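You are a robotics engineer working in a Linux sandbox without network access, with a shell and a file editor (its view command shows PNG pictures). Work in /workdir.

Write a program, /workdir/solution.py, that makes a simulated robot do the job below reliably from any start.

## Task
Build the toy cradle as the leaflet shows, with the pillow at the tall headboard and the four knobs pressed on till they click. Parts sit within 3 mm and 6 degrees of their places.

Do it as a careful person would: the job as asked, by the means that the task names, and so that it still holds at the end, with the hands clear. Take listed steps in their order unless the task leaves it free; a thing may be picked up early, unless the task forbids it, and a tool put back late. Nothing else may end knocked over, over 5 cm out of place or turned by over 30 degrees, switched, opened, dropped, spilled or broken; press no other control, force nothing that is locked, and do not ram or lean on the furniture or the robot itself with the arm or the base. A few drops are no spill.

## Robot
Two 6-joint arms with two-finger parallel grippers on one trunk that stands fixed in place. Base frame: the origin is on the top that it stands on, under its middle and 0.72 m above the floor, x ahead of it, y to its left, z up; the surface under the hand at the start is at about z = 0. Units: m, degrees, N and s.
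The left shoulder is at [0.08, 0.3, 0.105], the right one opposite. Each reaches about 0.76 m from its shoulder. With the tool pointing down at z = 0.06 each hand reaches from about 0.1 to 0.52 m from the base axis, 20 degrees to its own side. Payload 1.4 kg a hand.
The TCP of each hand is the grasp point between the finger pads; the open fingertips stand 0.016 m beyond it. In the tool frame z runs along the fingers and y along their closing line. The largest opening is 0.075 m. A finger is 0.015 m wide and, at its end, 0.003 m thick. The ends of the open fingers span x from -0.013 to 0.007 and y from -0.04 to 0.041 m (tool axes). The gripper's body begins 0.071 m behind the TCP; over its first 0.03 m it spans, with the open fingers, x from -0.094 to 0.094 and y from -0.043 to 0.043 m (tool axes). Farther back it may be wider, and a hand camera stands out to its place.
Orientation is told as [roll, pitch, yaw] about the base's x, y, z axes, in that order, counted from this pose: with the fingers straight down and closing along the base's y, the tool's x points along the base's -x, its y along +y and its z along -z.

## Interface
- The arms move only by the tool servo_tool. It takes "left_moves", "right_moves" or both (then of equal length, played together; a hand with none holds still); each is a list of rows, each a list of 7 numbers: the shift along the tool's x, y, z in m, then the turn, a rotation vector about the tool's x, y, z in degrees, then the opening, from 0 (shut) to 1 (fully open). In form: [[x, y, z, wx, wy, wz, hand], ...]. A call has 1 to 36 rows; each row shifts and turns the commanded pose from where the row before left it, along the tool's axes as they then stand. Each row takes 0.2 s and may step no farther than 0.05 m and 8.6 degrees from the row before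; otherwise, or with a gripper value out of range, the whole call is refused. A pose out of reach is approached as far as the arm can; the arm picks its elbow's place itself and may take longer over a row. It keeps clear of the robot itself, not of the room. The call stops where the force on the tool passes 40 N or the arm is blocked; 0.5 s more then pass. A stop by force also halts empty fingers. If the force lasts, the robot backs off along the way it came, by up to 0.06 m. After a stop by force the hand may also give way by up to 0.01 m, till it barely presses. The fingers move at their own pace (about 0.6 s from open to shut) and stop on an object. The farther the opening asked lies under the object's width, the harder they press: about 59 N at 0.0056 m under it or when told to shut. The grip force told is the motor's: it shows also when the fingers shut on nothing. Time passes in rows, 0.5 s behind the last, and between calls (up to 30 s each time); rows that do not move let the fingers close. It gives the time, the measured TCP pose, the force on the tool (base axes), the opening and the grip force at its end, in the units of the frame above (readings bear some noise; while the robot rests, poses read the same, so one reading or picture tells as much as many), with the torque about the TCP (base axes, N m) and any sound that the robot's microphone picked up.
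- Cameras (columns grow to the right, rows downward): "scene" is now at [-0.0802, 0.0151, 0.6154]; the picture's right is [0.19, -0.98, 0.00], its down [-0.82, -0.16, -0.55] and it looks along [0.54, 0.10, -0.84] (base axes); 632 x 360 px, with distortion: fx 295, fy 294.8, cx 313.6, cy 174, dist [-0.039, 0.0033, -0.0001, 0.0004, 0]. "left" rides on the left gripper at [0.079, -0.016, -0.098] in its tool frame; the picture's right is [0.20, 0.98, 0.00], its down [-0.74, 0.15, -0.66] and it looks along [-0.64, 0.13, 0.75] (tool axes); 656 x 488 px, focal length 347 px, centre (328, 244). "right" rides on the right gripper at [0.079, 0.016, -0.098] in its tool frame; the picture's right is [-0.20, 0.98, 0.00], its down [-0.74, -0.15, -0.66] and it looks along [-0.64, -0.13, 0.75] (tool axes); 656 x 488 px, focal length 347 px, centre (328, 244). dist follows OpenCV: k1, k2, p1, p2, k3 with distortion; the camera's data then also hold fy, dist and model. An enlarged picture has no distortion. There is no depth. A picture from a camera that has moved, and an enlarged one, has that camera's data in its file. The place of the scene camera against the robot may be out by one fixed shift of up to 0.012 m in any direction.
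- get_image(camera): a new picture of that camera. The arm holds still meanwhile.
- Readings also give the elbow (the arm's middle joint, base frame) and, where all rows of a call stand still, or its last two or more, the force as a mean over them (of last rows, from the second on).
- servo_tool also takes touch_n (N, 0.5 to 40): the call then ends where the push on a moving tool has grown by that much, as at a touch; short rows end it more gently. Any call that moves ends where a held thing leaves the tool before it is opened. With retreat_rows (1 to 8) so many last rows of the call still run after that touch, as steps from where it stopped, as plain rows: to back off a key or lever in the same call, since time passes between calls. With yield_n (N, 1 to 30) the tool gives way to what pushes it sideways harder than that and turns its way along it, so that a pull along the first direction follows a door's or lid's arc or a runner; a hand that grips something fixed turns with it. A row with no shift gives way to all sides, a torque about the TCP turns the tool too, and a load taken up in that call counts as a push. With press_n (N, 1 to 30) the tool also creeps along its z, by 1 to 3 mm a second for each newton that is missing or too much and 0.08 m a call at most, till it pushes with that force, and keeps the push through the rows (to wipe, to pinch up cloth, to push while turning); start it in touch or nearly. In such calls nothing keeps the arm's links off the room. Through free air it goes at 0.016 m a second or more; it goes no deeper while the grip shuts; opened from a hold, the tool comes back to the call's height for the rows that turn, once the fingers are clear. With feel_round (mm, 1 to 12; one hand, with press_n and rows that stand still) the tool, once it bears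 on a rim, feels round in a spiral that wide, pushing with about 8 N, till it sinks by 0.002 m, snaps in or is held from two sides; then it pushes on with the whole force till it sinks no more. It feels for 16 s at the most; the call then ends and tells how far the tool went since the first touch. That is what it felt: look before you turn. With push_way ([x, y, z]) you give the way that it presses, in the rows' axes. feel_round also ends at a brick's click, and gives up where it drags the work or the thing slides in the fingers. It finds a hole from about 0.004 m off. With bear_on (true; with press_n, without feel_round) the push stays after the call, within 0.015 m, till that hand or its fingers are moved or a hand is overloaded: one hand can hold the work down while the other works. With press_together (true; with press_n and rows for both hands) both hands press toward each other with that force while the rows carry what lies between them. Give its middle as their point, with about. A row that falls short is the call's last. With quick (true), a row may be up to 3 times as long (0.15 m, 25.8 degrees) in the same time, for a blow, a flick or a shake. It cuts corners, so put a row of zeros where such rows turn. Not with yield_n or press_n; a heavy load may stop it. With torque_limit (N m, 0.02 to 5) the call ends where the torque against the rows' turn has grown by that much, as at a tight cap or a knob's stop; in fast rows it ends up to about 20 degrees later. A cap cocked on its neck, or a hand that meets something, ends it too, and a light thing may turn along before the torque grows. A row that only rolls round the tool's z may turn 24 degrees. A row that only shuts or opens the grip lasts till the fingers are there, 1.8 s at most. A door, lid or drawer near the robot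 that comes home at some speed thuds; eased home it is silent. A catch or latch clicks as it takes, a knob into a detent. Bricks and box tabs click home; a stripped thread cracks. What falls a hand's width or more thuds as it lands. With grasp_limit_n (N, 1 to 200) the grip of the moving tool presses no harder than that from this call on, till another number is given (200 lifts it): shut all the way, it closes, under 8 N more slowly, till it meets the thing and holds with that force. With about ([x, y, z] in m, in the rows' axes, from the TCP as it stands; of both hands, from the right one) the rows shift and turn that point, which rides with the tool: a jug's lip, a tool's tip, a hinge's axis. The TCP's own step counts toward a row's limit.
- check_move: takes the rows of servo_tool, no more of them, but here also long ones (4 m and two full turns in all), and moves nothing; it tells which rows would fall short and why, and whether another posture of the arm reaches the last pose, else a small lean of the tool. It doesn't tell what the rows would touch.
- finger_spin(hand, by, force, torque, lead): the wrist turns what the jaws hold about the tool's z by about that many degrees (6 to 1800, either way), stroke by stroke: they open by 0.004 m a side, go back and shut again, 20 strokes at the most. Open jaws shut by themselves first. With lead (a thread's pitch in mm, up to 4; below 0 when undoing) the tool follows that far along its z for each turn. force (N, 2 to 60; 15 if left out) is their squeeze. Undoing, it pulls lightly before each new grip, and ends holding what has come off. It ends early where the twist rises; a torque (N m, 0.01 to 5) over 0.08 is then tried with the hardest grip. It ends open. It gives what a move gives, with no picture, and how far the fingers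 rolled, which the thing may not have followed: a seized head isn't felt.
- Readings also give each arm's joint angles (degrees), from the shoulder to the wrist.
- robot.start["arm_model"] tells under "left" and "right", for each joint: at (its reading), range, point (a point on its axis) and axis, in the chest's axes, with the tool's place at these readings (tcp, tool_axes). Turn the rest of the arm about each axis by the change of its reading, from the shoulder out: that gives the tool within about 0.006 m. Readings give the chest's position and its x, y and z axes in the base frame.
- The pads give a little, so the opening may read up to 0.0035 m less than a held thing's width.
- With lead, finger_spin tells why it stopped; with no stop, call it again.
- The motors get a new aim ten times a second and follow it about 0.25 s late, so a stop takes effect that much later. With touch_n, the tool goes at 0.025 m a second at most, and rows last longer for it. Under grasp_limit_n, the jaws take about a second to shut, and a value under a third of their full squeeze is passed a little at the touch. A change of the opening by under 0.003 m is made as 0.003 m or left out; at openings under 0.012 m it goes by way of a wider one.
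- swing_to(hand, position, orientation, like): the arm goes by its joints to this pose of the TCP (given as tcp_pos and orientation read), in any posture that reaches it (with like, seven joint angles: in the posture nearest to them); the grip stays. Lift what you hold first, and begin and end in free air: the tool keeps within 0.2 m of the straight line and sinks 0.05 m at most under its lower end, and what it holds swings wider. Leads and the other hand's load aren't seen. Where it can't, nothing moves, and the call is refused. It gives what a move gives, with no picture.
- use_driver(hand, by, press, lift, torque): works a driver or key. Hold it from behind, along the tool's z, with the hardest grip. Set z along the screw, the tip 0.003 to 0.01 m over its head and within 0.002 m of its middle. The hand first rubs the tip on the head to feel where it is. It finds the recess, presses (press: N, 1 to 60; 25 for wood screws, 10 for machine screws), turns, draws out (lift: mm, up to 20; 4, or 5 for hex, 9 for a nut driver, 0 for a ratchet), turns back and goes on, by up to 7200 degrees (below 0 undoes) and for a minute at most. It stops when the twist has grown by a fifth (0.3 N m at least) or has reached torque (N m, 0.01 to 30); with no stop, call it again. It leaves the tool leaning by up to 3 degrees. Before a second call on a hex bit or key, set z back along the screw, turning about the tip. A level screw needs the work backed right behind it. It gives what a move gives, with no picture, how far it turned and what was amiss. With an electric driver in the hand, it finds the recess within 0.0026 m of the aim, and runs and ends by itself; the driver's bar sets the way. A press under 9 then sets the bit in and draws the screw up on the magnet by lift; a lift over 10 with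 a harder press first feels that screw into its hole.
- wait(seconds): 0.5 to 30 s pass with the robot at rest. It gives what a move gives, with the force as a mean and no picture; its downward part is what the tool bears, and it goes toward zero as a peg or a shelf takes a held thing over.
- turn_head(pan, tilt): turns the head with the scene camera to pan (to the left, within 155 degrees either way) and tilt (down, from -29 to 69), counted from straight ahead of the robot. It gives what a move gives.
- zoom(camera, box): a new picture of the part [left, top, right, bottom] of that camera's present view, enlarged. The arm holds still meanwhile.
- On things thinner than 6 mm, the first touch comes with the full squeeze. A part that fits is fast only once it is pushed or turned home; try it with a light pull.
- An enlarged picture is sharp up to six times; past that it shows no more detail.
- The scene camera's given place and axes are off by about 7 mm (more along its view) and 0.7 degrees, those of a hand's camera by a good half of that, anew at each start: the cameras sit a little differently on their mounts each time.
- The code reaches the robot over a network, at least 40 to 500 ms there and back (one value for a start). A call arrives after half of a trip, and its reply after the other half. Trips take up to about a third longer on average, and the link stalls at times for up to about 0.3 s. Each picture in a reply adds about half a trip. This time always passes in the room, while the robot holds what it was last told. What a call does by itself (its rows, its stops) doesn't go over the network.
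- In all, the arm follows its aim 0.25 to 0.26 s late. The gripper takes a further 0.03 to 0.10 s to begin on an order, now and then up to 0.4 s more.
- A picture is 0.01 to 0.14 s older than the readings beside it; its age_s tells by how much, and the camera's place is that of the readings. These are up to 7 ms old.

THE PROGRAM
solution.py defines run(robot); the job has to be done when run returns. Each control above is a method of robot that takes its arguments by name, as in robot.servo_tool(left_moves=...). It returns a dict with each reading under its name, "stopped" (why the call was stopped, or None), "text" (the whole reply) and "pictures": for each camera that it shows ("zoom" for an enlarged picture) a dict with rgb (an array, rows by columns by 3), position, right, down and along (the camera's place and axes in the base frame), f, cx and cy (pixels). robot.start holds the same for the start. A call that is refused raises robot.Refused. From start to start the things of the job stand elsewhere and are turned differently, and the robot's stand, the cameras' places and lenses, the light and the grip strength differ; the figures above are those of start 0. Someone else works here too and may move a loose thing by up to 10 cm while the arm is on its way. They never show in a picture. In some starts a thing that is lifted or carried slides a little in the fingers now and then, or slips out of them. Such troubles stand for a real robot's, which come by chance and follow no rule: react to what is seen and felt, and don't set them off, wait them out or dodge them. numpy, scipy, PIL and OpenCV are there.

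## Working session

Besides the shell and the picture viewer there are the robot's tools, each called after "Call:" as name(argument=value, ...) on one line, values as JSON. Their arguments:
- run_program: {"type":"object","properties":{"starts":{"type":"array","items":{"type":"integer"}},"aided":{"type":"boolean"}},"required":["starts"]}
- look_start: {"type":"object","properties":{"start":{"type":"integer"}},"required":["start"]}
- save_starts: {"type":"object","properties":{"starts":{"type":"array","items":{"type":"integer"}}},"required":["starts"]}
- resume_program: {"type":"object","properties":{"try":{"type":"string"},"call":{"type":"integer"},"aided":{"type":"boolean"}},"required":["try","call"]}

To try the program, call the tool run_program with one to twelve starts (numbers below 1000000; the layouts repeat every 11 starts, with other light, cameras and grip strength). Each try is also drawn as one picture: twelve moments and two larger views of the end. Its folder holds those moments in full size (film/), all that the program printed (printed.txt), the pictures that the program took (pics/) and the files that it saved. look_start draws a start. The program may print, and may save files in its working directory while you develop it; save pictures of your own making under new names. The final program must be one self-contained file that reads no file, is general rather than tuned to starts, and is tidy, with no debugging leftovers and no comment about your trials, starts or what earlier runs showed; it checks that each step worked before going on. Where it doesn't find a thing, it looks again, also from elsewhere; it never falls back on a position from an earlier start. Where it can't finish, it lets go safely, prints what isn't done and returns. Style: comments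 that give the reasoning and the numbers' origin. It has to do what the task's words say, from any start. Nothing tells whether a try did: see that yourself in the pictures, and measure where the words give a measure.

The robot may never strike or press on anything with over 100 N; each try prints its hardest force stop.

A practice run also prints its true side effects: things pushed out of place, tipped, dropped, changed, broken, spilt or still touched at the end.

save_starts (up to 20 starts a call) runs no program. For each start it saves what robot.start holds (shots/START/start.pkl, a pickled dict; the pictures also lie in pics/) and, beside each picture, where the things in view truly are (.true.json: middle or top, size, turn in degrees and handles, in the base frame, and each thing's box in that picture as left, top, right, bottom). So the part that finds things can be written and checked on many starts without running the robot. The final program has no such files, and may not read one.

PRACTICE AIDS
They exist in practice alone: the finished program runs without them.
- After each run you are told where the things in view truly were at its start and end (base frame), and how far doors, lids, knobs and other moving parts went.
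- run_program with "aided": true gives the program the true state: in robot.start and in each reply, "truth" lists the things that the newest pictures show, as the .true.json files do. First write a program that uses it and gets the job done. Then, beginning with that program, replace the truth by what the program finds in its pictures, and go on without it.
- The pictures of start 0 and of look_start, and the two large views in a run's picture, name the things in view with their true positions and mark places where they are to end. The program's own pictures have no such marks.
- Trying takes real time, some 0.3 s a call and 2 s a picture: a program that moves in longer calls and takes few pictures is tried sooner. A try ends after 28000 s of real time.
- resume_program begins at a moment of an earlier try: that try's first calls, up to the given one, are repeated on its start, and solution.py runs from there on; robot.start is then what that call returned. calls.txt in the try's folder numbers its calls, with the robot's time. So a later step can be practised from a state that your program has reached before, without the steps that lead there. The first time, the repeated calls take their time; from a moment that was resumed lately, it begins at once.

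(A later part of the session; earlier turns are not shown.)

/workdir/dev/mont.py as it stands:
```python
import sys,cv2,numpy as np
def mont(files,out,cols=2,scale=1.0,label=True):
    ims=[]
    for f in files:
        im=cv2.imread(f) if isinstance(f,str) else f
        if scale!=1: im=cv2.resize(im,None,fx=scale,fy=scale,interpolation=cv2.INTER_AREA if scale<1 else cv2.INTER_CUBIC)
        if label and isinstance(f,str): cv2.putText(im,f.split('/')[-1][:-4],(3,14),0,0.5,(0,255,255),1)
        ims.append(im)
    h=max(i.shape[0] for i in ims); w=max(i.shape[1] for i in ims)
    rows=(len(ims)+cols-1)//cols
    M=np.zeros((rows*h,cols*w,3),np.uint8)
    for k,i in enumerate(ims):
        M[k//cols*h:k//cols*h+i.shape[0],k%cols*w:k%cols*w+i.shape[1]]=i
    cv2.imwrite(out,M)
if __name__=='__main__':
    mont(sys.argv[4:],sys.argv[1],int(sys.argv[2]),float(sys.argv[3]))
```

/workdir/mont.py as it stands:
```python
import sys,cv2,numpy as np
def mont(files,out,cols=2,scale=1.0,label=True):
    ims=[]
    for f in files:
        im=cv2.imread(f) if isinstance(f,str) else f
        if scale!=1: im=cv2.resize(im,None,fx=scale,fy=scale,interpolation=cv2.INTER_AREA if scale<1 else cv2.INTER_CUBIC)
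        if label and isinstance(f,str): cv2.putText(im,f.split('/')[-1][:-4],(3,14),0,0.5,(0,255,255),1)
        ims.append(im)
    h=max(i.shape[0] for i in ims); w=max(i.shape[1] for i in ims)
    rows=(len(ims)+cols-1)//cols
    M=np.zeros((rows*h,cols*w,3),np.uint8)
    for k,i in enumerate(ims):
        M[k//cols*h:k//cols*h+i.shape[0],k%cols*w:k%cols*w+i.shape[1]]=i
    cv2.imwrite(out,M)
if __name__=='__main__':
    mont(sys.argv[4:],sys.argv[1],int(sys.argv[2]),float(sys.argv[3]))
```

```bash
cd /workdir; cat src/c_sight.py
```

```text
# ---------------------------------------------------------------- pictures

# Hue as (log red/green, log blue/green), which shading hardly changes: each colour's mean, and how
# far it strays across and along the line from grey to it.
HUES = {TABLE: (-0.14, 0.095, 0.05, 0.09), FOAM: (-0.10, 0.04, 0.055, 0.09), WOOD: (0.20, -0.50, 0.055, 0.17),
        PINK: (0.44, -0.01, 0.09, 0.17), WHITE: (0.04, -0.10, 0.05, 0.10), BROWN: (0.33, -0.42, 0.06, 0.13),
        DARK: (0.03, -0.07, 0.06, 0.10), BLUISH: (-0.12, 0.05, 0.055, 0.09), CREAM: (0.04, -0.10, 0.05, 0.10),
        DULL: (0.06, -0.12, 0.06, 0.12)}
# The mattress has nearly the hue of the table's top, but is brighter or less blue, whatever the light.
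PALENESS = np.array([1.5, -1.5, 1], np.float32)
# In shade, the mattress and its pillow are also told by what lies beside them: foam is paler than the
# top and bluer than all else, the pillow warmer than foam. Cues are (weights on the shades, least difference).
CUES = {FOAM: (BLUISH, [(PALENESS, 0.12), ([-1, 1, 0], 0.12)]), CREAM: (DULL, [([1, -1, 0], 0.08)])}


def step(value, width):
    return 0.5 + 0.5 * np.tanh(value / width)


def shades(rgb):
    """Hue and log brightness; the 8 keeps the grain of black pixels from counting as colour."""
    lifted = rgb + 8
    return np.stack([np.log(lifted[..., 0] / lifted[..., 1]), np.log(lifted[..., 2] / lifted[..., 1]),
                     np.log(lifted.mean(-1))], -1)


def top_shade(shade):
    """The shade of the table's top, which is the only large blue area in any picture."""
    blueness = shade[..., 1] - shade[..., 0]
    return np.median(shade[blueness > np.percentile(blueness, 90) - 0.08], axis=0)


def colour_cast(picture):
    """The log gains on red, green and blue that light and camera put on a picture of the table."""
    u, v = top_shade(shades(cv2.GaussianBlur(picture["rgb"].astype(np.float32), (0, 0), 2)))[:2] - HUES[TABLE][:2]
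    return np.clip([u, 0, v], -0.2, 0.2).astype(np.float32)


def lookup(image, pixels):
    flat = pixels.reshape(-1, 2)
    padded = np.zeros(((len(flat) // 512 + 1) * 512, 2), np.float32)
    padded[:len(flat)] = flat
    values = cv2.remap(image, padded.reshape(-1, 512, 2), None, cv2.INTER_LINEAR, borderMode=cv2.BORDER_REPLICATE)
    return values.reshape(len(padded), -1)[:len(flat)].reshape(pixels.shape[:-1] + image.shape[2:])


class Shot:
    """A picture without distortion or colour cast, and the pose of its camera."""

    def __init__(self, picture, pose, tint):
        self.pose, self.f = pose, picture["f"]
        # Pixel (0, 0) has its middle at (0.5, 0.5) in the camera's data.
        self.middle = np.array([picture["cx"], picture["cy"]]) - 0.5
        rgb = cv2.GaussianBlur(picture["rgb"].astype(np.float32), (0, 0), 0.7)
        # Overexposed pixels are plain white under any cast.
        self.rgb = (rgb + 8) * np.exp(-tint * np.clip((255 - rgb[..., 1:2]) / 40, 0, 1)) - 8
        self.size = np.array(self.rgb.shape[1::-1])
        self.shades = shades(self.rgb)
        # Exposure differs from picture to picture, so brightness counts from that of the blue top.
        self.top = top_shade(self.shades[::2, ::2])
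        if self.top[1] - self.top[0] < 0.08:
            self.top = np.r_[HUES[TABLE][:2], np.median(self.shades[..., 2])]
        self.maps = {}

    def project(self, points):
        local = apply(inv(self.pose), points)
        depth = np.maximum(local[..., 2:], 0.005)
        return local[..., :2] / depth * self.f + self.middle, depth[..., 0]

    def rays(self, pixels):
        local = np.c_[(np.atleast_2d(pixels) - self.middle) / self.f, np.ones(len(np.atleast_2d(pixels)))]
        return local / np.linalg.norm(local, axis=1)[:, None] @ self.pose[:3, :3].T

    def at_height(self, pixels, z):
        rays, eye = self.rays(pixels), self.pose[:3, 3]
        return eye + rays * ((z - eye[2]) / np.minimum(rays[:, 2], -0.01))[:, None]

    def shows(self, pixels, border=0):
        return ((pixels > border) & (pixels < self.size - 1 - border)).all(-1)

    def likeness(self, colour, shade):
        """0 to 1: how well these shades suit a colour."""
        u, v, across, along = HUES[colour]
        way = np.array([u, v]) / math.hypot(u, v)
        du, dv, light = shade[..., 0] - u, shade[..., 1] - v, shade[..., 2] - self.top[2]
        off = ((du * way[0] + dv * way[1]) / along) ** 2 + ((du * way[1] - dv * way[0]) / across) ** 2
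        hue = 1 / (1 + (off / 3) ** 2)
        if colour in (WHITE, CREAM):
            return hue * step(light + 0.15, 0.25)
        if colour == DARK:
            return hue * step(-0.15 - light, 0.25)
        if colour == FOAM:
            return hue * step((shade - self.top) @ PALENESS - 0.15, 0.3)
        return hue

    def map(self, colour, blur=0):
        if (colour, blur) not in self.maps:
            self.maps[colour, blur] = (cv2.GaussianBlur(self.map(colour), (0, 0), blur) if blur else
                                       self.likeness(colour, self.shades).astype(np.float32))
        return self.maps[colour, blur]


class Marks:
    """Points along the visible outlines (`length` pixels) of some bodies, with outward normals and colours."""

    def __init__(self, shot, bodies, others, spacing=4.0, most=500):
        self.shot, eye = shot, shot.pose[:3, 3]
        ends, centres, colours, holes = [], [], [], []
        for body in bodies:
            own_eye = apply(inv(body.pose), eye)
            for solid in body.solids:
                if not solid.vague:
                    edges = apply(body.pose, solid.outline(own_eye))
                    ends.append(edges)
                    centres += [apply(body.pose, solid.centre)] * len(edges)
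                    # A hole's rim is an edge of the face around it, with something darker beyond.
                    colours += [body.solids[0].colour if solid.colour == HOLE else solid.colour] * len(edges)
                    holes += [solid.colour == HOLE] * len(edges)
        ends = np.vstack(ends)
        pixels, depth = shot.project(ends)
        along = pixels[:, 1] - pixels[:, 0]
        length = np.linalg.norm(along, axis=1) * (depth.min(1) > 0.02)
        total = np.cumsum(length)
        spacing = max(spacing, total[-1] / 5000)
        at = np.arange(spacing / 2, total[-1], spacing)
        edge = np.searchsorted(total, at)
        part = ((total[edge] - at) / length[edge])[:, None]
        points = ends[edge, 0] * part + ends[edge, 1] * (1 - part)
        pixels, depth = shot.project(points)
        normals = along[edge][:, ::-1] * [1, -1] / length[edge, None]
        normals *= np.sign(((pixels - shot.project(np.array(centres)[edge])[0]) * normals).sum(1))[:, None]
        colours, holes = np.array(colours)[edge], np.array(holes)[edge]
        keep = np.flatnonzero(shot.shows(pixels, 3))
        in_view, keep = len(keep) * spacing, keep[::1 + len(keep) // (3 * most)]
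        # A mark counts if nothing hides it and another colour lies just beyond it.
        n, distance = len(keep), np.linalg.norm(points[keep] - eye, axis=1)
        probes = np.vstack([pixels[keep] + side * normals[keep] for side in (-0.3, 2.0)])
        hit, seen = cast(list(bodies) + list(others), eye, shot.rays(probes))
        own = np.where(holes[keep], HOLE, colours[keep])
        good = (seen[:n] == own) & (hit[:n] > distance - 0.004) & (seen[n:] != own)
        good &= (hit[n:] > distance - 0.003) | (seen[n:] != DARK)
        # Against anything but the top, foam is told by its hue alone, which also holds in the shade.
        colours[keep[(own == FOAM) & (seen[n:] != TABLE)]] = BLUISH
        self.length, keep = in_view * good.sum() / max(n, 1), keep[good]
        keep = keep[::1 + len(keep) // most]
        self.points, self.colours, self.holes = points[keep], colours[keep], holes[keep]
        self.normals = normals[keep] * np.where(self.holes, -1, 1)[:, None]

    def __len__(self):
        return len(self.points)

    def contrast(self, points, blur):
        """For sets of moved marks: how much more of their colour lies inside than outside."""
        pixels = self.shot.project(points)[0]
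        gain = np.zeros(pixels.shape[:-1])
        for colour in set(self.colours):
            mine, image = self.colours == colour, self.shot.map(colour, blur)
            out = self.normals[mine] * blur
            gain[:, mine] = lookup(image, pixels[:, mine] - out) - lookup(image, pixels[:, mine] + out)
        return gain * self.shot.shows(pixels)

    def edges(self, radius):
        """Candidate edges along each normal: their offsets in pixels, and how well each suits its mark."""
        shot = self.shot
        offsets = np.arange(-radius - 3, radius + 4)
        line = shot.project(self.points)[0][:, None] + offsets[:, None] * self.normals[:, None]
        sideways = self.normals[:, None, ::-1] * [1, -1]
        rgb = sum(lookup(shot.rgb, line + k * sideways) for k in (-1, 0, 1)) / 3
        shade = shades(rgb)
        slope = np.linalg.norm(rgb[:, 2:] - rgb[:, :-2], axis=2)
        before, here, after = slope[:, 1:-3], slope[:, 2:-2], slope[:, 3:-1]
        peak = (here >= before) & (here > after)
        exact = offsets[3:-3] + 0.5 * (after - before) / np.maximum(2 * here - before - after, 1e-6) * peak
        inner, outer = (shade[:, :-6] + shade[:, 1:-5]) / 2, (shade[:, 6:] + shade[:, 5:-1]) / 2
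        jump = (((inner - outer) * [1, 1, 0.6]) ** 2).sum(2)
        suits = np.zeros_like(jump)
        for colour in set(self.colours):
            mine = self.colours == colour
            inside, outside = shot.likeness(colour, inner[mine]), shot.likeness(colour, outer[mine])
            suits[mine] = np.sqrt(inside) * (1 - 0.7 * outside * ~self.holes[mine, None])
            if colour in CUES:
                hue, cues = CUES[colour]
                differ = np.max([step((inner - outer)[mine] @ weights - least, least)
                                 for weights, least in cues], axis=0)
                suits[mine] = np.maximum(suits[mine], np.sqrt(shot.likeness(hue, inner[mine])) * differ)
        suits[self.holes] *= step(inner[self.holes, :, 2] - outer[self.holes, :, 2] - 0.1, 0.08)
        return exact, peak * suits * jump / (jump + 0.1 ** 2)


class Fit:
    """Moves bodies together till their outlines lie on the edges in a shot.

    The move is a twist about `anchor` with the covariance `prior`. Afterwards `pose` is the moved
    anchor, `support` the share of marks that found an edge, `surprise` the move in standard
    deviations, and `information` and `pull` what the picture alone says about a further twist.
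    """

    def __init__(self, shot, bodies, others, anchor, prior):
        self.shot, self.bodies, self.others, self.anchor = shot, bodies, others, anchor
        self.prior = prior + np.diag(spread(0.05, 0.02) ** 2)
        self.twist, self.support, self.surprise = np.zeros(6), 0.0, 0.0
        self.search()
        for radius in (6, 3, 2):
            self.settle(radius)

    @property
    def pose(self):
        return self.anchor @ untwist(self.twist)

    def score(self):
        return self.support - 0.05 * max(0, self.surprise - 4)

    def beats(self, other):
        """Whether this fit needs a far less unlikely move, or explains more of the outline without hiding the rest."""
        if other.surprise > max(4, self.surprise + 1) and self.support > max(0.8, other.support - 0.03):
            return True
        longer = self.support * self.marks.length > 1.05 * other.support * other.marks.length
        return (len(self.marks) >= 35 and self.score() > max(0.65, other.score() + 0.04 + 4 / len(self.marks))
                and (other.score() < 0.5 or longer))

    def moved(self):
        return [body.moved(self.pose @ inv(self.anchor)) for body in self.bodies]

    def search(self):
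        """A shrinking cloud of random moves finds the right valley on blurred colour maps."""
        random = np.random.default_rng(0)
        marks = Marks(self.shot, self.bodies, self.others, spacing=5, most=160)
        local, stiffness = apply(inv(self.anchor), marks.points), np.linalg.inv(self.prior)
        cloud = self.prior
        for _ in range(10 if len(marks) > 5 else 0):
            twists = self.twist + random.standard_normal((300, 6)) @ np.linalg.cholesky(cloud).T
            turns = Rotation.from_rotvec(twists[:, 3:]).as_matrix()
            points = apply(self.anchor, local @ turns.transpose(0, 2, 1) + twists[:, None, :3])
            scatter = np.percentile((self.shot.project(points[:40])[0] * marks.normals).sum(2).std(0), 75)
            if scatter < 1.2:
                break
            score = marks.contrast(points, 2 ** int(np.clip(math.log2(scatter), 1, 4))).mean(1)
            best = twists[np.argsort(0.002 * (twists @ stiffness * twists).sum(1) - score)[:30]]
            self.twist, cloud = best.mean(0), 0.25 * cloud + 0.9 * np.cov(best.T)

    def settle(self, radius):
        """Weighted least squares on the edges within `radius` pixels, trusting nearer ones more and more."""
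        shot, here = self.shot, self.pose
        self.marks = marks = Marks(shot, self.moved(), self.others)
        if len(marks) < 8:
            self.support = 0.0
            return
        pixels, depth = shot.project(marks.points)
        local = apply(inv(here), marks.points)
        rates = [((shot.project(apply(here @ untwist(1e-5 * axis), local))[0] - pixels) * marks.normals).sum(1) / 1e-5
                 for axis in np.eye(6)]
        # A third of a pixel for the picture and 0.15 mm for the shapes. Blur and glare also move all
        # edges in or out alike, which would pass for distance; that is a seventh unknown.
        noise = np.hypot(0.35, 0.15 * MM * shot.f / depth)
        rates = np.array(rates + [0.6 * noise]).T
        offsets, suits = marks.edges(radius)
        stiffness, change = np.eye(7), np.zeros(7)
        stiffness[:6, :6] = np.linalg.inv(self.prior)
        for width in np.geomspace(radius / 2, 0.5, 7):
            miss = offsets - (rates @ change)[:, None]
            votes = suits * np.exp(-0.5 * miss ** 2 / (width ** 2 + noise ** 2)[:, None])
            strength = votes.sum(1)
            aim = (votes * offsets).sum(1) / (strength + 1e-9)
            # Neighbouring marks err together, so four count as one.
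            weighted = rates.T * strength / (strength + 0.15) / noise ** 2 / 4
            information, pull = weighted @ rates, weighted @ aim
            change = np.linalg.solve(information + stiffness, pull - stiffness @ np.r_[self.twist, 0])
        share = information[:6, 6] / (information[6, 6] + 1)
        self.information = information[:6, :6] - np.outer(share, information[6, :6])
        self.pull = pull[:6] - share * pull[6] - self.information @ change[:6]
        self.twist = twist(untwist(self.twist) @ untwist(change[:6]))
        self.surprise = math.sqrt(self.twist @ stiffness[:6, :6] @ self.twist)
        self.hits = strength > 0.15
        self.support = float(self.hits.mean())

    def shows_holes(self):
        holes = self.hits[self.marks.holes]
        return len(holes) > 4 and holes.mean() > 0.6

    def exposed(self, points):
        """The share of these points that are in the picture and that no other thing hides."""
        pixels, eye = self.shot.project(points)[0], self.shot.pose[:3, 3]
        free = cast(self.others, eye, self.shot.rays(pixels))[0] > np.linalg.norm(points - eye, axis=1) - 2 * MM
        return (free & self.shot.shows(pixels)).mean()

    def fill(self):
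        """How much of the area that the bodies should show has their colour."""
        shot, bodies = self.shot, self.moved()
        corners = np.clip(shot.project(np.vstack([body.corners() for body in bodies]))[0], 0, shot.size - 1)
        pixels = np.random.default_rng(0).uniform(corners.min(0), corners.max(0), (1500, 2))
        eye, rays = shot.pose[:3, 3], shot.rays(pixels)
        depth, colours = cast(bodies, eye, rays)
        seen = (depth < cast(self.others, eye, rays)[0]) & (colours != HOLE)
        colours[colours == FOAM] = BLUISH
        votes = [lookup(shot.map(colour), pixels[seen & (colours == colour)]) for colour in set(colours[seen])]
        return float((np.concatenate(votes) > 0.2).mean()) if votes else 0.0
```

```bash
cd /workdir/runs/060_start76/pics; python3 /workdir/mont.py /workdir/tmp/m1.png 3 0.8 354_left.png 355_zoom.png 357_zoom.png 359_zoom.png 370_right.png 374_right.png 375_zoom.png 381_zoom.png 382_zoom.png; for f in 355 357 359 375 381 382 383 384 385 386 387 388 389 390 391; do echo $f $(cat ${f}_zoom.json); done | cut -c1-220
```

```text
355 {"position": [-0.0765, 0.0001, 0.6179], "right": [0.0016, -1.0, 0.0], "down": [-0.8206, -0.0013, -0.5715], "along": [0.5715, 0.0009, -0.8206], "f": 787.4, "cx": 421.0, "cy": 75.4, "age_s": 0.029}
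357 {"position": [-0.0765, 0.0001, 0.6179], "right": [0.0016, -1.0, 0.0], "down": [-0.8206, -0.0013, -0.5715], "along": [0.5715, 0.0009, -0.8206], "f": 251.4, "cx": 313.9, "cy": 172.4, "age_s": 0.047}
359 {"position": [-0.0765, 0.0001, 0.6179], "right": [0.0016, -1.0, 0.0], "down": [-0.8206, -0.0013, -0.5715], "along": [0.5715, 0.0009, -0.8206], "f": 1606.6, "cx": 6.9, "cy": 351.0, "age_s": 0.03}
375 {"position": [-0.0765, 0.0001, 0.6179], "right": [0.0016, -1.0, 0.0], "down": [-0.8206, -0.0013, -0.5715], "along": [0.5715, 0.0009, -0.8206], "f": 1599.5, "cx": -14.3, "cy": 450.8, "age_s": 0.015}
381 {"position": [-0.0765, 0.0001, 0.6179], "right": [0.0016, -1.0, 0.0], "down": [-0.8206, -0.0013, -0.5715], "along": [0.5715, 0.0009, -0.8206], "f": 251.4, "cx": 313.9, "cy": 172.4, "age_s": 0.04}
382 {"position": [-0.0765, 0.0001, 0.6179], "right": [0.0016, -1.0, 0.0], "down": [-0.8206, -0.0013, -0.5715], "along": [0.5715, 0.0009, -0.8206], "f": 1209.9, "cx": 457.9, "cy": 44.4, "age_s": 0.015}
383 {"position": [-0.0765, 0.0001, 0.6179], "right": [0.0016, -1.0, 0.0], "down": [-0.8206, -0.0013, -0.5715], "along": [0.5715, 0.0009, -0.8206], "f": 1170.5, "cx": 464.6, "cy": -2.8, "age_s": 0.029}
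384 {"position": [-0.0765, 0.0001, 0.6179], "right": [0.0016, -1.0, 0.0], "down": [-0.8206, -0.0013, -0.5715], "along": [0.5715, 0.0009, -0.8206], "f": 1260.9, "cx": 452.2, "cy": 91.5, "age_s": 0.019}
385 {"position": [-0.0765, 0.0001, 0.6179], "right": [0.0016, -1.0, 0.0], "down": [-0.8206, -0.0013, -0.5715], "along": [0.5715, 0.0009, -0.8206], "f": 1480.8, "cx": 1670.0, "cy": 154.9, "age_s": 0.046}
386 {"position": [-0.0765, 0.0001, 0.6179], "right": [0.0016, -1.0, 0.0], "down": [-0.8206, -0.0013, -0.5715], "along": [0.5715, 0.0009, -0.8206], "f": 1492.4, "cx": 1621.7, "cy": 147.9, "age_s": 0.033}
387 {"position": [-0.0765, 0.0001, 0.6179], "right": [0.0016, -1.0, 0.0], "down": [-0.8206, -0.0013, -0.5715], "along": [0.5715, 0.0009, -0.8206], "f": 1442.7, "cx": 1669.6, "cy": 225.1, "age_s": 0.027}
388 {"position": [-0.0765, 0.0001, 0.6179], "right": [0.0016, -1.0, 0.0], "down": [-0.8206, -0.0013, -0.5715], "along": [0.5715, 0.0009, -0.8206], "f": 1208.5, "cx": 462.4, "cy": 47.2, "age_s": 0.044}
389 {"position": [-0.0765, 0.0001, 0.6179], "right": [0.0016, -1.0, 0.0], "down": [-0.8206, -0.0013, -0.5715], "along": [0.5715, 0.0009, -0.8206], "f": 1259.4, "cx": 467.1, "cy": 34.5, "age_s": 0.043}
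390 {"position": [-0.0765, 0.0001, 0.6179], "right": [0.0016, -1.0, 0.0], "down": [-0.8206, -0.0013, -0.5715], "along": [0.5715, 0.0009, -0.8206], "f": 1128.8, "cx": 452.2, "cy": 56.1, "age_s": 0.025}
391 {"position": [-0.0765, 0.0001, 0.6179], "right": [0.0016, -1.0, 0.0], "down": [-0.8206, -0.0013, -0.5715], "along": [0.5715, 0.0009, -0.8206], "f": 251.4, "cx": 313.9, "cy": 172.4, "age_s": 0.025}
```

View /workdir/tmp/m1.png

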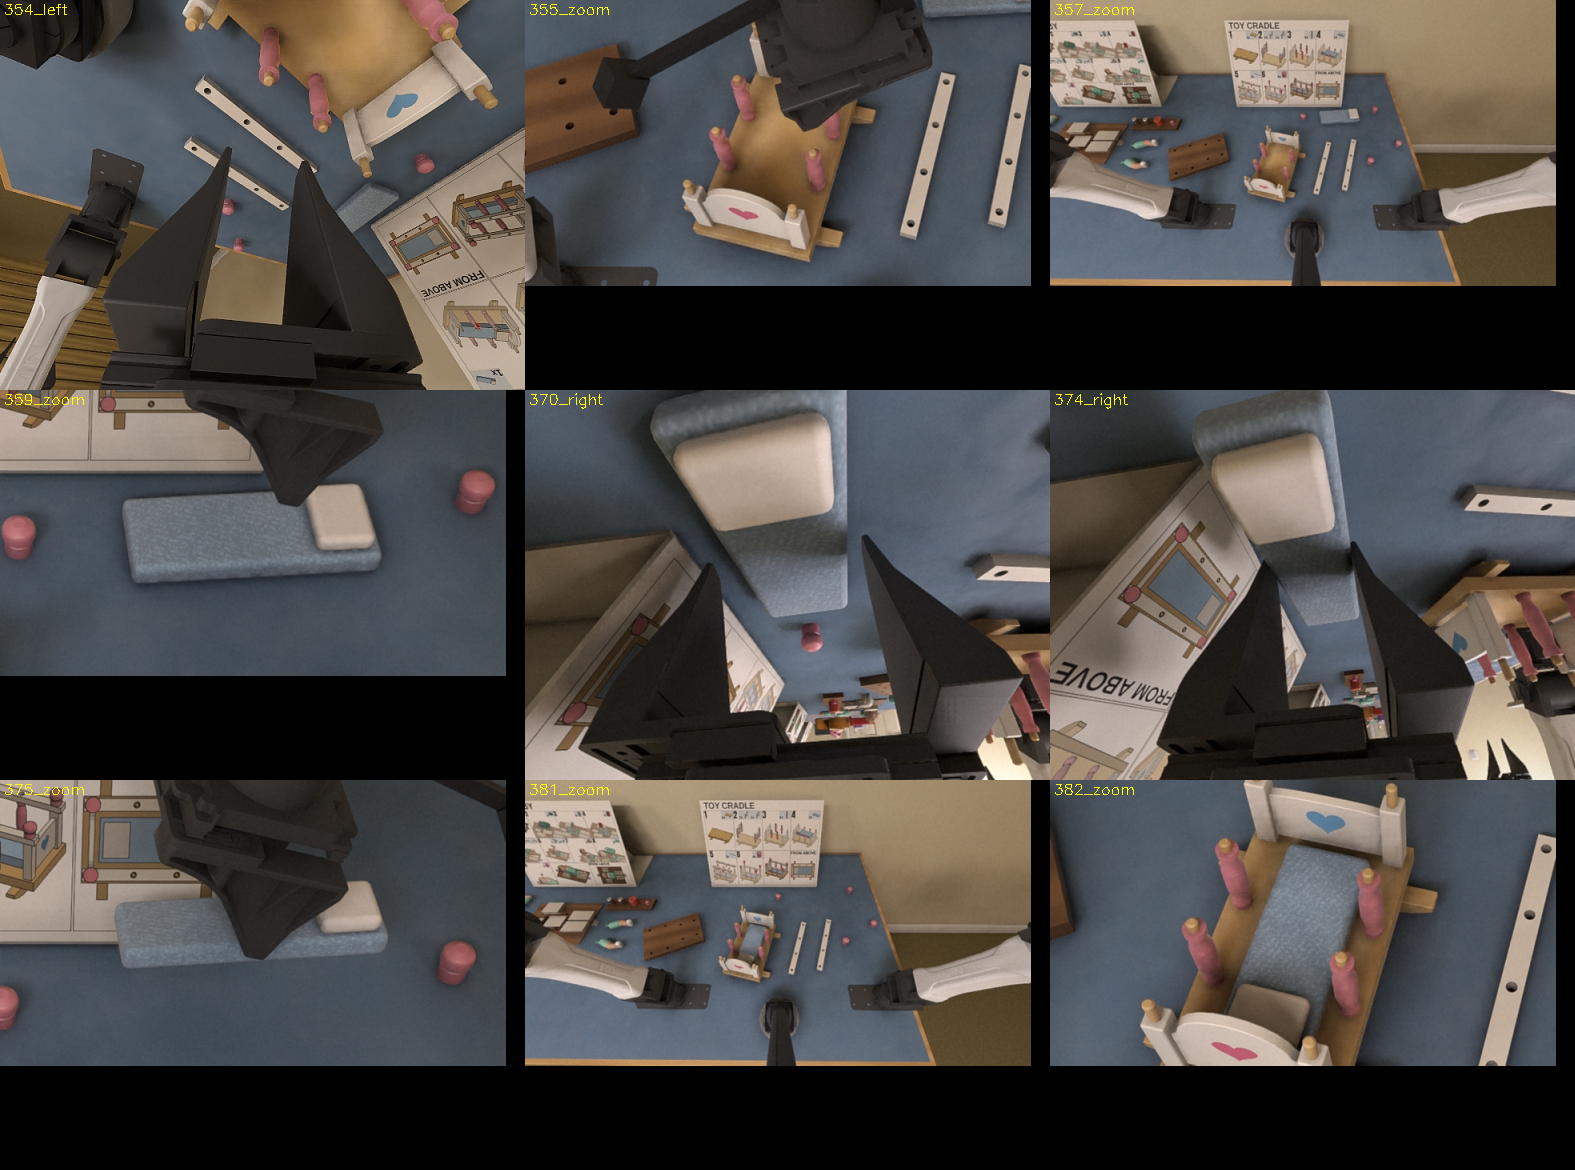

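```bash
cd /workdir; cat src/d_belief.py; cat dev/inject.py; cat dev/inject.json; cat dev/x_mat.py
```

```text
# ---------------------------------------------------------------- what is known, and how well

class Belief:
    """One Kalman filter over all poses and calibrations. A pose errs by a twist in its own frame."""

    def __init__(self):
        self.value, self.slot, self.covariance = {}, {}, np.zeros((0, 0))

    def set(self, name, value, variance):
        if name not in self.slot:
            self.slot[name] = len(self.covariance) + np.arange(len(variance))
            self.covariance = np.pad(self.covariance, (0, len(variance)))
        self.value[name] = value
        self.loosen(name, variance, keep=0)

    def loosen(self, name, variance, keep=1.0):
        slot = self.slot[name]
        self.covariance[slot] *= keep
        self.covariance[:, slot] *= keep
        self.covariance[np.ix_(slot, slot)] += variance

    @staticmethod
    def nudged(value, change):
        return value + change if value.ndim == 1 else value @ untwist(change)

    def rates(self, function, names):
        """How the pose that `function` gives twists with each unknown."""
        rates, back = np.zeros((6, len(self.covariance))), inv(function())
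        for name in set(names):
            value, slot = self.value[name], self.slot[name]
            for column, axis in zip(slot, np.eye(len(slot))):
                self.value[name] = self.nudged(value, 1e-5 * axis)
                rates[:, column] = twist(back @ function()) / 1e-5
            self.value[name] = value
        return rates

    def doubt(self, function, names):
        rates = self.rates(function, names)
        return rates @ self.covariance @ rates.T

    def observe(self, function, names, fit):
        """Takes in a fit of the pose that `function` gives; repeated, as first errors are large."""
        # However many pixels agree, one picture is not trusted to better than this.
        damping = np.linalg.inv(np.eye(6) + fit.information @ np.diag(spread(0.1, 0.08) ** 2))
        information, pull = damping @ fit.information, damping @ fit.pull
        seen, start, change = inv(fit.shot.pose) @ fit.pose, dict(self.value), np.zeros(len(self.covariance))
        for _ in range(3 if norm(fit.twist[3:]) > DEG else 1):
            rates = self.rates(function, names)
            reach = self.covariance @ rates.T
            gain = reach @ np.linalg.inv(np.eye(6) + information @ rates @ reach)
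            change = gain @ (pull - information @ (twist(inv(seen) @ function()) - rates @ change))
            self.value = {name: self.nudged(value, change[self.slot[name]]) for name, value in start.items()}
        shrunk = self.covariance - gain @ information @ reach.T
        self.covariance = (shrunk + shrunk.T) / 2


class Placed:
    """Something with an uncertain pose, in the room or on its parent."""

    # So many marks of its outline must show before a picture tells anything about it.
    least_marks = 20

    def __init__(self, belief, parent, local, sigma):
        self.belief = belief
        self.put(parent, local, sigma)

    def put(self, parent, local, sigma):
        self.parent = parent
        self.belief.set(self, untwist(twist(local)), np.zeros((6, 6)))
        self.loosen(sigma)

    def loosen(self, sigma):
        """Adds doubt along the parent's axes, turning about the pivot."""
        local = self.belief.value[self]
        carry = adjoint(inv(local) @ shift(*self.pivot()))
        self.belief.loosen(self, carry @ np.diag(sigma ** 2) @ carry.T)

    def pivot(self):
        return self.local()[:3, 3]

    def local(self):
        return self.belief.value[self]

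    def pose(self):
        return self.parent.pose() @ self.local() if self.parent else self.local()

    def names(self):
        return [self] + (self.parent.names() if self.parent else [])


class Thing(Placed):
    """A part, the cradle's floor, the holder or a leaflet.

    `seat` is the place in the cradle that it has taken. Once a part has been lost it counts as `strayed`;
    `lost_at` is its last known pose, and `haunts` are the (parent, pose) pairs that it may have dropped back into.
    """

    def __init__(self, belief, kind, parent, local, sigma):
        self.kind, self.solids, self.found, self.seat, self.grip = kind, SHAPES[kind], parent is not None, None, None
        self.strayed, self.lost_at, self.haunts = False, None, [(parent, local)] if parent else []
        super().__init__(belief, parent, local, sigma)

    def known(self):
        return self.found and (not isinstance(self.parent, Thing) or self.parent.found)

    def held(self):
        return isinstance(self.parent, Arm)

    def colour(self):
        return next(solid.colour for solid in self.solids if not solid.detail())

    def lies(self):
        return lean(self.pose()) > 45

    def pivot(self):
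        """A held part turns in the pinch, and a fallen one rocks about its middle."""
        if self.held():
            return PINCH
        return self.body().corners().mean(0) if self.parent is None and self.strayed else super().pivot()

    def body(self):
        return Body(self.solids, self.pose())


class Camera(Placed):
    def __init__(self, robot, name, belief, parent, local, sigma):
        super().__init__(belief, parent, local, sigma)
        self.robot, self.name, self.lens = robot, name, robot.start["pictures"][name]
        self.size, self.tint = np.array(self.lens["rgb"].shape[1::-1]), colour_cast(self.lens)

    def whole(self):
        """The scene camera's lens distorts, but not in an enlargement, even of the whole view."""
        if self.parent:
            return Shot(self.robot.get_image(camera=self.name)["pictures"][self.name], self.pose(), self.tint)
        return self.zoom(np.zeros(2), self.size)

    def zoom(self, low, high):
        reply = self.robot.zoom(camera=self.name, box=[float(edge) for edge in (*low, *high)])
        return Shot(reply["pictures"]["zoom"], self.pose(), self.tint)

    def close_up(self, points, margin):
        """A picture of these points and `margin` around them, enlarged at most the six times that stay sharp."""
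        local = apply(inv(self.pose()), points)
        flat = local[:, :2] / np.maximum(local[:, 2:], 0.02)
        square = np.minimum((flat ** 2).sum(1, keepdims=True), 2)
        k1, k2 = self.lens.get("dist", (0, 0))[:2]
        pixels = flat * (1 + k1 * square + k2 * square ** 2) * self.lens["f"] + [self.lens["cx"], self.lens["cy"]]
        pixels = np.clip(pixels, 0, self.size)
        span = np.ptp(pixels, axis=0) + 2 * margin * self.lens["f"] / max(local[:, 2].mean(), 0.05)
        half = self.size / 2 * np.clip((span / self.size).max(), 1 / 6, 1)
        middle = np.clip((pixels.min(0) + pixels.max(0)) / 2, half, self.size - half)
        return self.zoom(middle - half, middle + half)


# dev only: lets parts drop on purpose, to practise the recovery
import os as _o, json as _j
_CFG=_j.load(open('/workdir/dev/inject.json')); _K=_o.getcwd().split('start')[-1]
_DROPS=[list(d) for d in _CFG.get(_K,[])]   # [kind, nth pick of that kind, mm travelled since the grasp]
_PICKS={}; _ARMED=[None]
_adv0=Builder.advance
class _Done(Exception): pass
def _adv(w,step):
    if STEPS.index(step)>=_CFG.get('until',9): print('reached step',STEPS.index(step)); raise _Done()
    return _adv0(w,step)
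Builder.advance=_adv
_grasp0=Builder.grasp
def _grasp(w,arm,thing,grip,hold):
    _grasp0(w,arm,thing,grip,hold); _PICKS[thing.kind]=_PICKS.get(thing.kind,0)+1; _ARMED[0]=None
    for d in _DROPS:
        if d[:2]==[thing.kind,_PICKS[thing.kind]]:
            if d[2]>0: _ARMED[0]=[arm,d[2]*MM,thing]
            else: _LATE[0]=[arm,-d[2]*MM,thing]
Builder.grasp=_grasp
_LATE=[None]; _desc0=Builder.descend
def _desc(w,arm,*a):
    # negative distances count from the end of the carry
    if _LATE[0] and _LATE[0][2].parent is arm: _ARMED[0]=_LATE[0]; _LATE[0]=None
    return _desc0(w,arm,*a)
Builder.descend=_desc
_play0=Arm.play
def _play(a,commands,*p,**k):
    if _ARMED[0] and _ARMED[0][0] is a and _ARMED[0][2].held():
        fine=[c for s,e in zip([a.command]+commands,commands) for c in np.linspace(s,e,2+int(np.abs(e-s).max()/3))[1:]]
        at=forward(a.hand,a.command)[:3,3]
        for i,c in enumerate(fine):
            to=forward(a.hand,c)[:3,3]; _ARMED[0][1]-=norm(to-at); at=to
            if _ARMED[0][1]<0:
                thing=_ARMED[0][2]; _ARMED[0]=None
                _play0(a,fine[:i+1],*p,**k); say('NOTE drop',thing.kind,brief(thing.pose()))
                a.opening=min(0.075,thing.grip.width+8*MM); _play0(a,[a.command]*2); a.opening=0.0; _play0(a,[a.command]*4)
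                raise Setback('the held thing left the tool')
        return _play0(a,commands,*p,**k)
    return _play0(a,commands,*p,**k)
Arm.play=_play
def RESUME(w):
    for t in w.sought:
        if getattr(t,'lost_at',None) is None: t.lost_at=t.pose()
    w.finish()
{}
def RESUME(w):
    t=w.of_kind('mattress')[0]; t.solids=SHAPES['mattress']; t.put(w.floor,STEPS[3][0].pose@shift(.0045),LET_FALL); w.finish()
```

```bash
cd /workdir; grep -nE "PICK mattress|FIT mattress|SITS (mattress|spindle)|FIT stroke|misfit.*mattress" runs/061_start76/log.txt | cut -c1-200; ls runs/061_start76/state | sort -n | tr '\n' ' '; cat src/b_shapes.py | sed -n 1,110p
```

```text
211: 165 SITS spindle floor (199.0 82.9 -0.0 yaw 168.1 lean 0.0)  | 
265: 208 SITS spindle floor (197.8 83.3 -0.0 yaw 168.3 lean 0.0)  | 
321: 257 SITS spindle floor (197.2 83.7 -0.0 yaw 168.3 lean 0.0)  | 
378: 302 SITS spindle floor (196.6 84.1 -0.0 yaw 168.3 lean 0.0)  | 
380: 304 PICK mattress right cost 1.2 tilt 20 at [0. 0. 7.] (428.3 -132.6 -0.0 yaw -84.2 lean 0.0)
403: 329 FIT mattress [ 0.  0. 36.]
435: 354   misfit 0.59 mattress [-1.61 -0.73 -0.09 -0.02 -0.27  0.04]
436: 354 SITS mattress floor (195.0 83.8 -0.0 yaw 168.0 lean 0.0)  | 
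1067: 763   misfit 0.48 mattress [-1.15  0.88 -0.13 -0.03 -0.55  0.25]
1083: 771   misfit 0.49 mattress [-1.16  0.87 -0.18 -0.32 -1.28  0.52]
18.pkl 66.pkl 92.pkl 121.pkl 165.pkl 208.pkl 257.pkl 302.pkl 354.pkl 404.pkl 449.pkl 472.pkl 510.pkl 559.pkl 588.pkl 600.pkl 659.pkl 713.pkl # ---------------------------------------------------------------- shapes

TABLE, WOOD, PINK, WHITE, BROWN, FOAM, BLUISH, DARK, HOLE, CREAM, DULL = range(11)


class Solid:
    """A convex piece of one colour, given by its corners in mm. Vague ones only hide and obstruct."""

    def __init__(self, corners, colour, vague=False):
        hull = ConvexHull(np.asarray(corners, float) * MM)
        self.colour, self.vague = colour, vague
        self.corners = hull.points[hull.vertices]
        self.low, self.high, self.centre = hull.min_bound, hull.max_bound, self.corners.mean(0)
        self.radius = np.linalg.norm(self.corners - self.centre, axis=1).max()
        self.planes = np.unique(hull.equations.round(7), axis=0)
        face = np.repeat(np.arange(len(hull.simplices)), 3)
        other = hull.neighbors.ravel()
        ends = hull.simplices[:, [[1, 2], [2, 0], [0, 1]]].reshape(-1, 2)
        keep = (face < other) & ((hull.equations[face, :3] * hull.equations[other, :3]).sum(1) < 0.99999)
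        self.edges = hull.points[ends[keep]]
        self.sides = np.stack([hull.equations[face[keep]], hull.equations[other[keep]]], 1)
        # Points along the edges, about 4 mm apart (more on large pieces), to test for collisions.
        spacing = max(4 * MM, self.radius / 15)
        points = np.vstack([np.linspace(a, b, 2 + int(2 * norm(b - a) / spacing)) for a, b in self.edges])
        self.skin = points[np.unique(np.floor(points / spacing), axis=0, return_index=True)[1]]

    def detail(self):
        """Whether this is a mere peg or hole."""
        return self.colour == HOLE or self.colour == WOOD and self.radius < 0.05

    def outline(self, eye):
        """The edges between a face that the eye sees and one that it doesn't."""
        facing = self.sides @ np.r_[eye, 1] > 0
        return self.edges[facing[:, 0] != facing[:, 1]]

    def entry(self, eye, rays):
        """How far along each unit ray the solid begins (inf on a miss)."""
        found = np.full(len(rays), np.inf)
        to_centre = self.centre - eye
        near = np.flatnonzero(to_centre @ to_centre - (rays @ to_centre) ** 2 < self.radius ** 2)
        if len(near):
            rate = rays[near] @ self.planes[:, :3].T + 1e-12
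            cross = -(self.planes @ np.r_[eye, 1]) / rate
            first, last = np.where(rate < 0, cross, -np.inf).max(1), np.where(rate > 0, cross, np.inf).min(1)
            found[near] = np.where((first < last) & (first > 0), first, np.inf)
        return found

    def gap(self, points):
        """A lower bound on each point's distance to the solid (negative inside)."""
        return (points @ self.planes[:, :3].T + self.planes[:, 3]).max(1)


def block(centre, size, colour, bevel=0.0, vague=False, rounded=False):
    """A box standing on `centre`, with its edges taken off by `bevel`, or rounded to that radius."""
    signs = np.array([[x, y, z] for x in (-1, 1) for y in (-1, 1) for z in (-1, 1)])
    ways = signs[1:] > 0 if rounded else np.eye(3)
    corners = [signs * (np.array(size) / 2 - bevel * (1 - way / norm(way))) for way in ways]
    return Solid(np.vstack(corners) + centre + [0, 0, size[2] / 2], colour, vague)


def turned(profile, colour, x=0.0, y=0.0):
    """A convex turned piece from (radius, height) pairs."""
    angles = np.arange(32) * math.pi / 16
    return Solid([[x + r * math.cos(a), y + r * math.sin(a), z] for r, z in profile for a in angles], colour)


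def slab(outline, x, thickness, colour, vague=False):
    """A plate across x, from the (y, z) corners of one half."""
    return Solid([[x + s * thickness / 2, t * y, z] for y, z in outline for s in (-1, 1) for t in (-1, 1)],
                 colour, vague)


def hole(radius, x, y, z):
    return turned([(radius, z), (radius, z + 0.02)], HOLE, x, y)


def pegs(y, top):
    """The 8 mm peg under a post or spindle and the 6.6 mm peg on it; both end in a chamfer."""
    return [turned([(2.8, -11), (4, -9.8), (4, 0)], WOOD, 0, y),
            turned([(3.3, 66), (3.3, top - 1.1), (2.2, top)], WOOD, 0, y)]


def end_board(outline):
    posts = [block((0, y, 0), (14, 14, 66), WHITE, 0.6) for y in (-45, 45)]
    return posts + pegs(-45, 85) + pegs(45, 85) + [slab(outline, 0, 7, WHITE)]


def finger(side):
    """A finger, a wedge with its pad in the tool's plane y = 0: levels of (z, far x, inner y, outer y)."""
    levels = [(16, -5, 0, 2.7), (-11, -29, 0, 7.55), (-36, -55, 2, 18), (-44, -64, 2, 22), (-68, -96, 2, 24)]
    return [Solid([[x, side * y, z] for z, far, inner, outer in levels[k:k + 2] for x in (5.5, far)
                   for y in (inner, outer)], DARK, vague=k > 0) for k in range(4)]


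# All sizes in mm, measured in enlarged pictures. A part's origin is the middle of the face it rests
# on in the finished cradle, and its x runs along the cradle, toward the headboard.
HOLE_X, HOLE_Y = (-84, -28, 28, 84), 45
SHAPES = {
    "floor": [block((0, 0, 20.2), (192, 112, 15.8), WOOD)]
    + [slab([(78, 20), (78, 14), (60, 5), (40, 0)], x, 12, WOOD, vague=True) for x in (-68, 68)]
    + [hole(4.2, x, y, 36) for x in HOLE_X for y in (-HOLE_Y, HOLE_Y)],
    "holder": [block((0, 0, 0.2), (186, 120, 15.8), BROWN)],
    "headboard": end_board([(38, 7), (38, 54), (31, 68), (24, 77.5), (16, 82.5), (8, 85.3), (0, 86)]),
    "footboard": end_board([(38, 7), (38, 53.5), (20, 55.3), (0, 56)]),
    "spindle": pegs(0, 74) + [turned([(7, 0), (7, 5), (5.3, 9)], PINK), turned([(5.3, 57), (7, 61), (7, 66)], PINK),
                              turned([(5.3, 9), (7.55, 22), (7.55, 44), (5.3, 57)], PINK)],
    "mattress": [block((0, 0, 0), (148, 58, 16), FOAM, 3.5, rounded=True),
                 block((53, 0, 16), (34, 46, 10), CREAM, 3.5, rounded=True)],
    "rail": [block((0, 0, 0.2), (190, 16.1, 9.8), WHITE)] + [hole(3.75, x, 0, 10) for x in HOLE_X],
    "knob": [turned([(8.45, 0), (8.45, 8)], PINK),
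```

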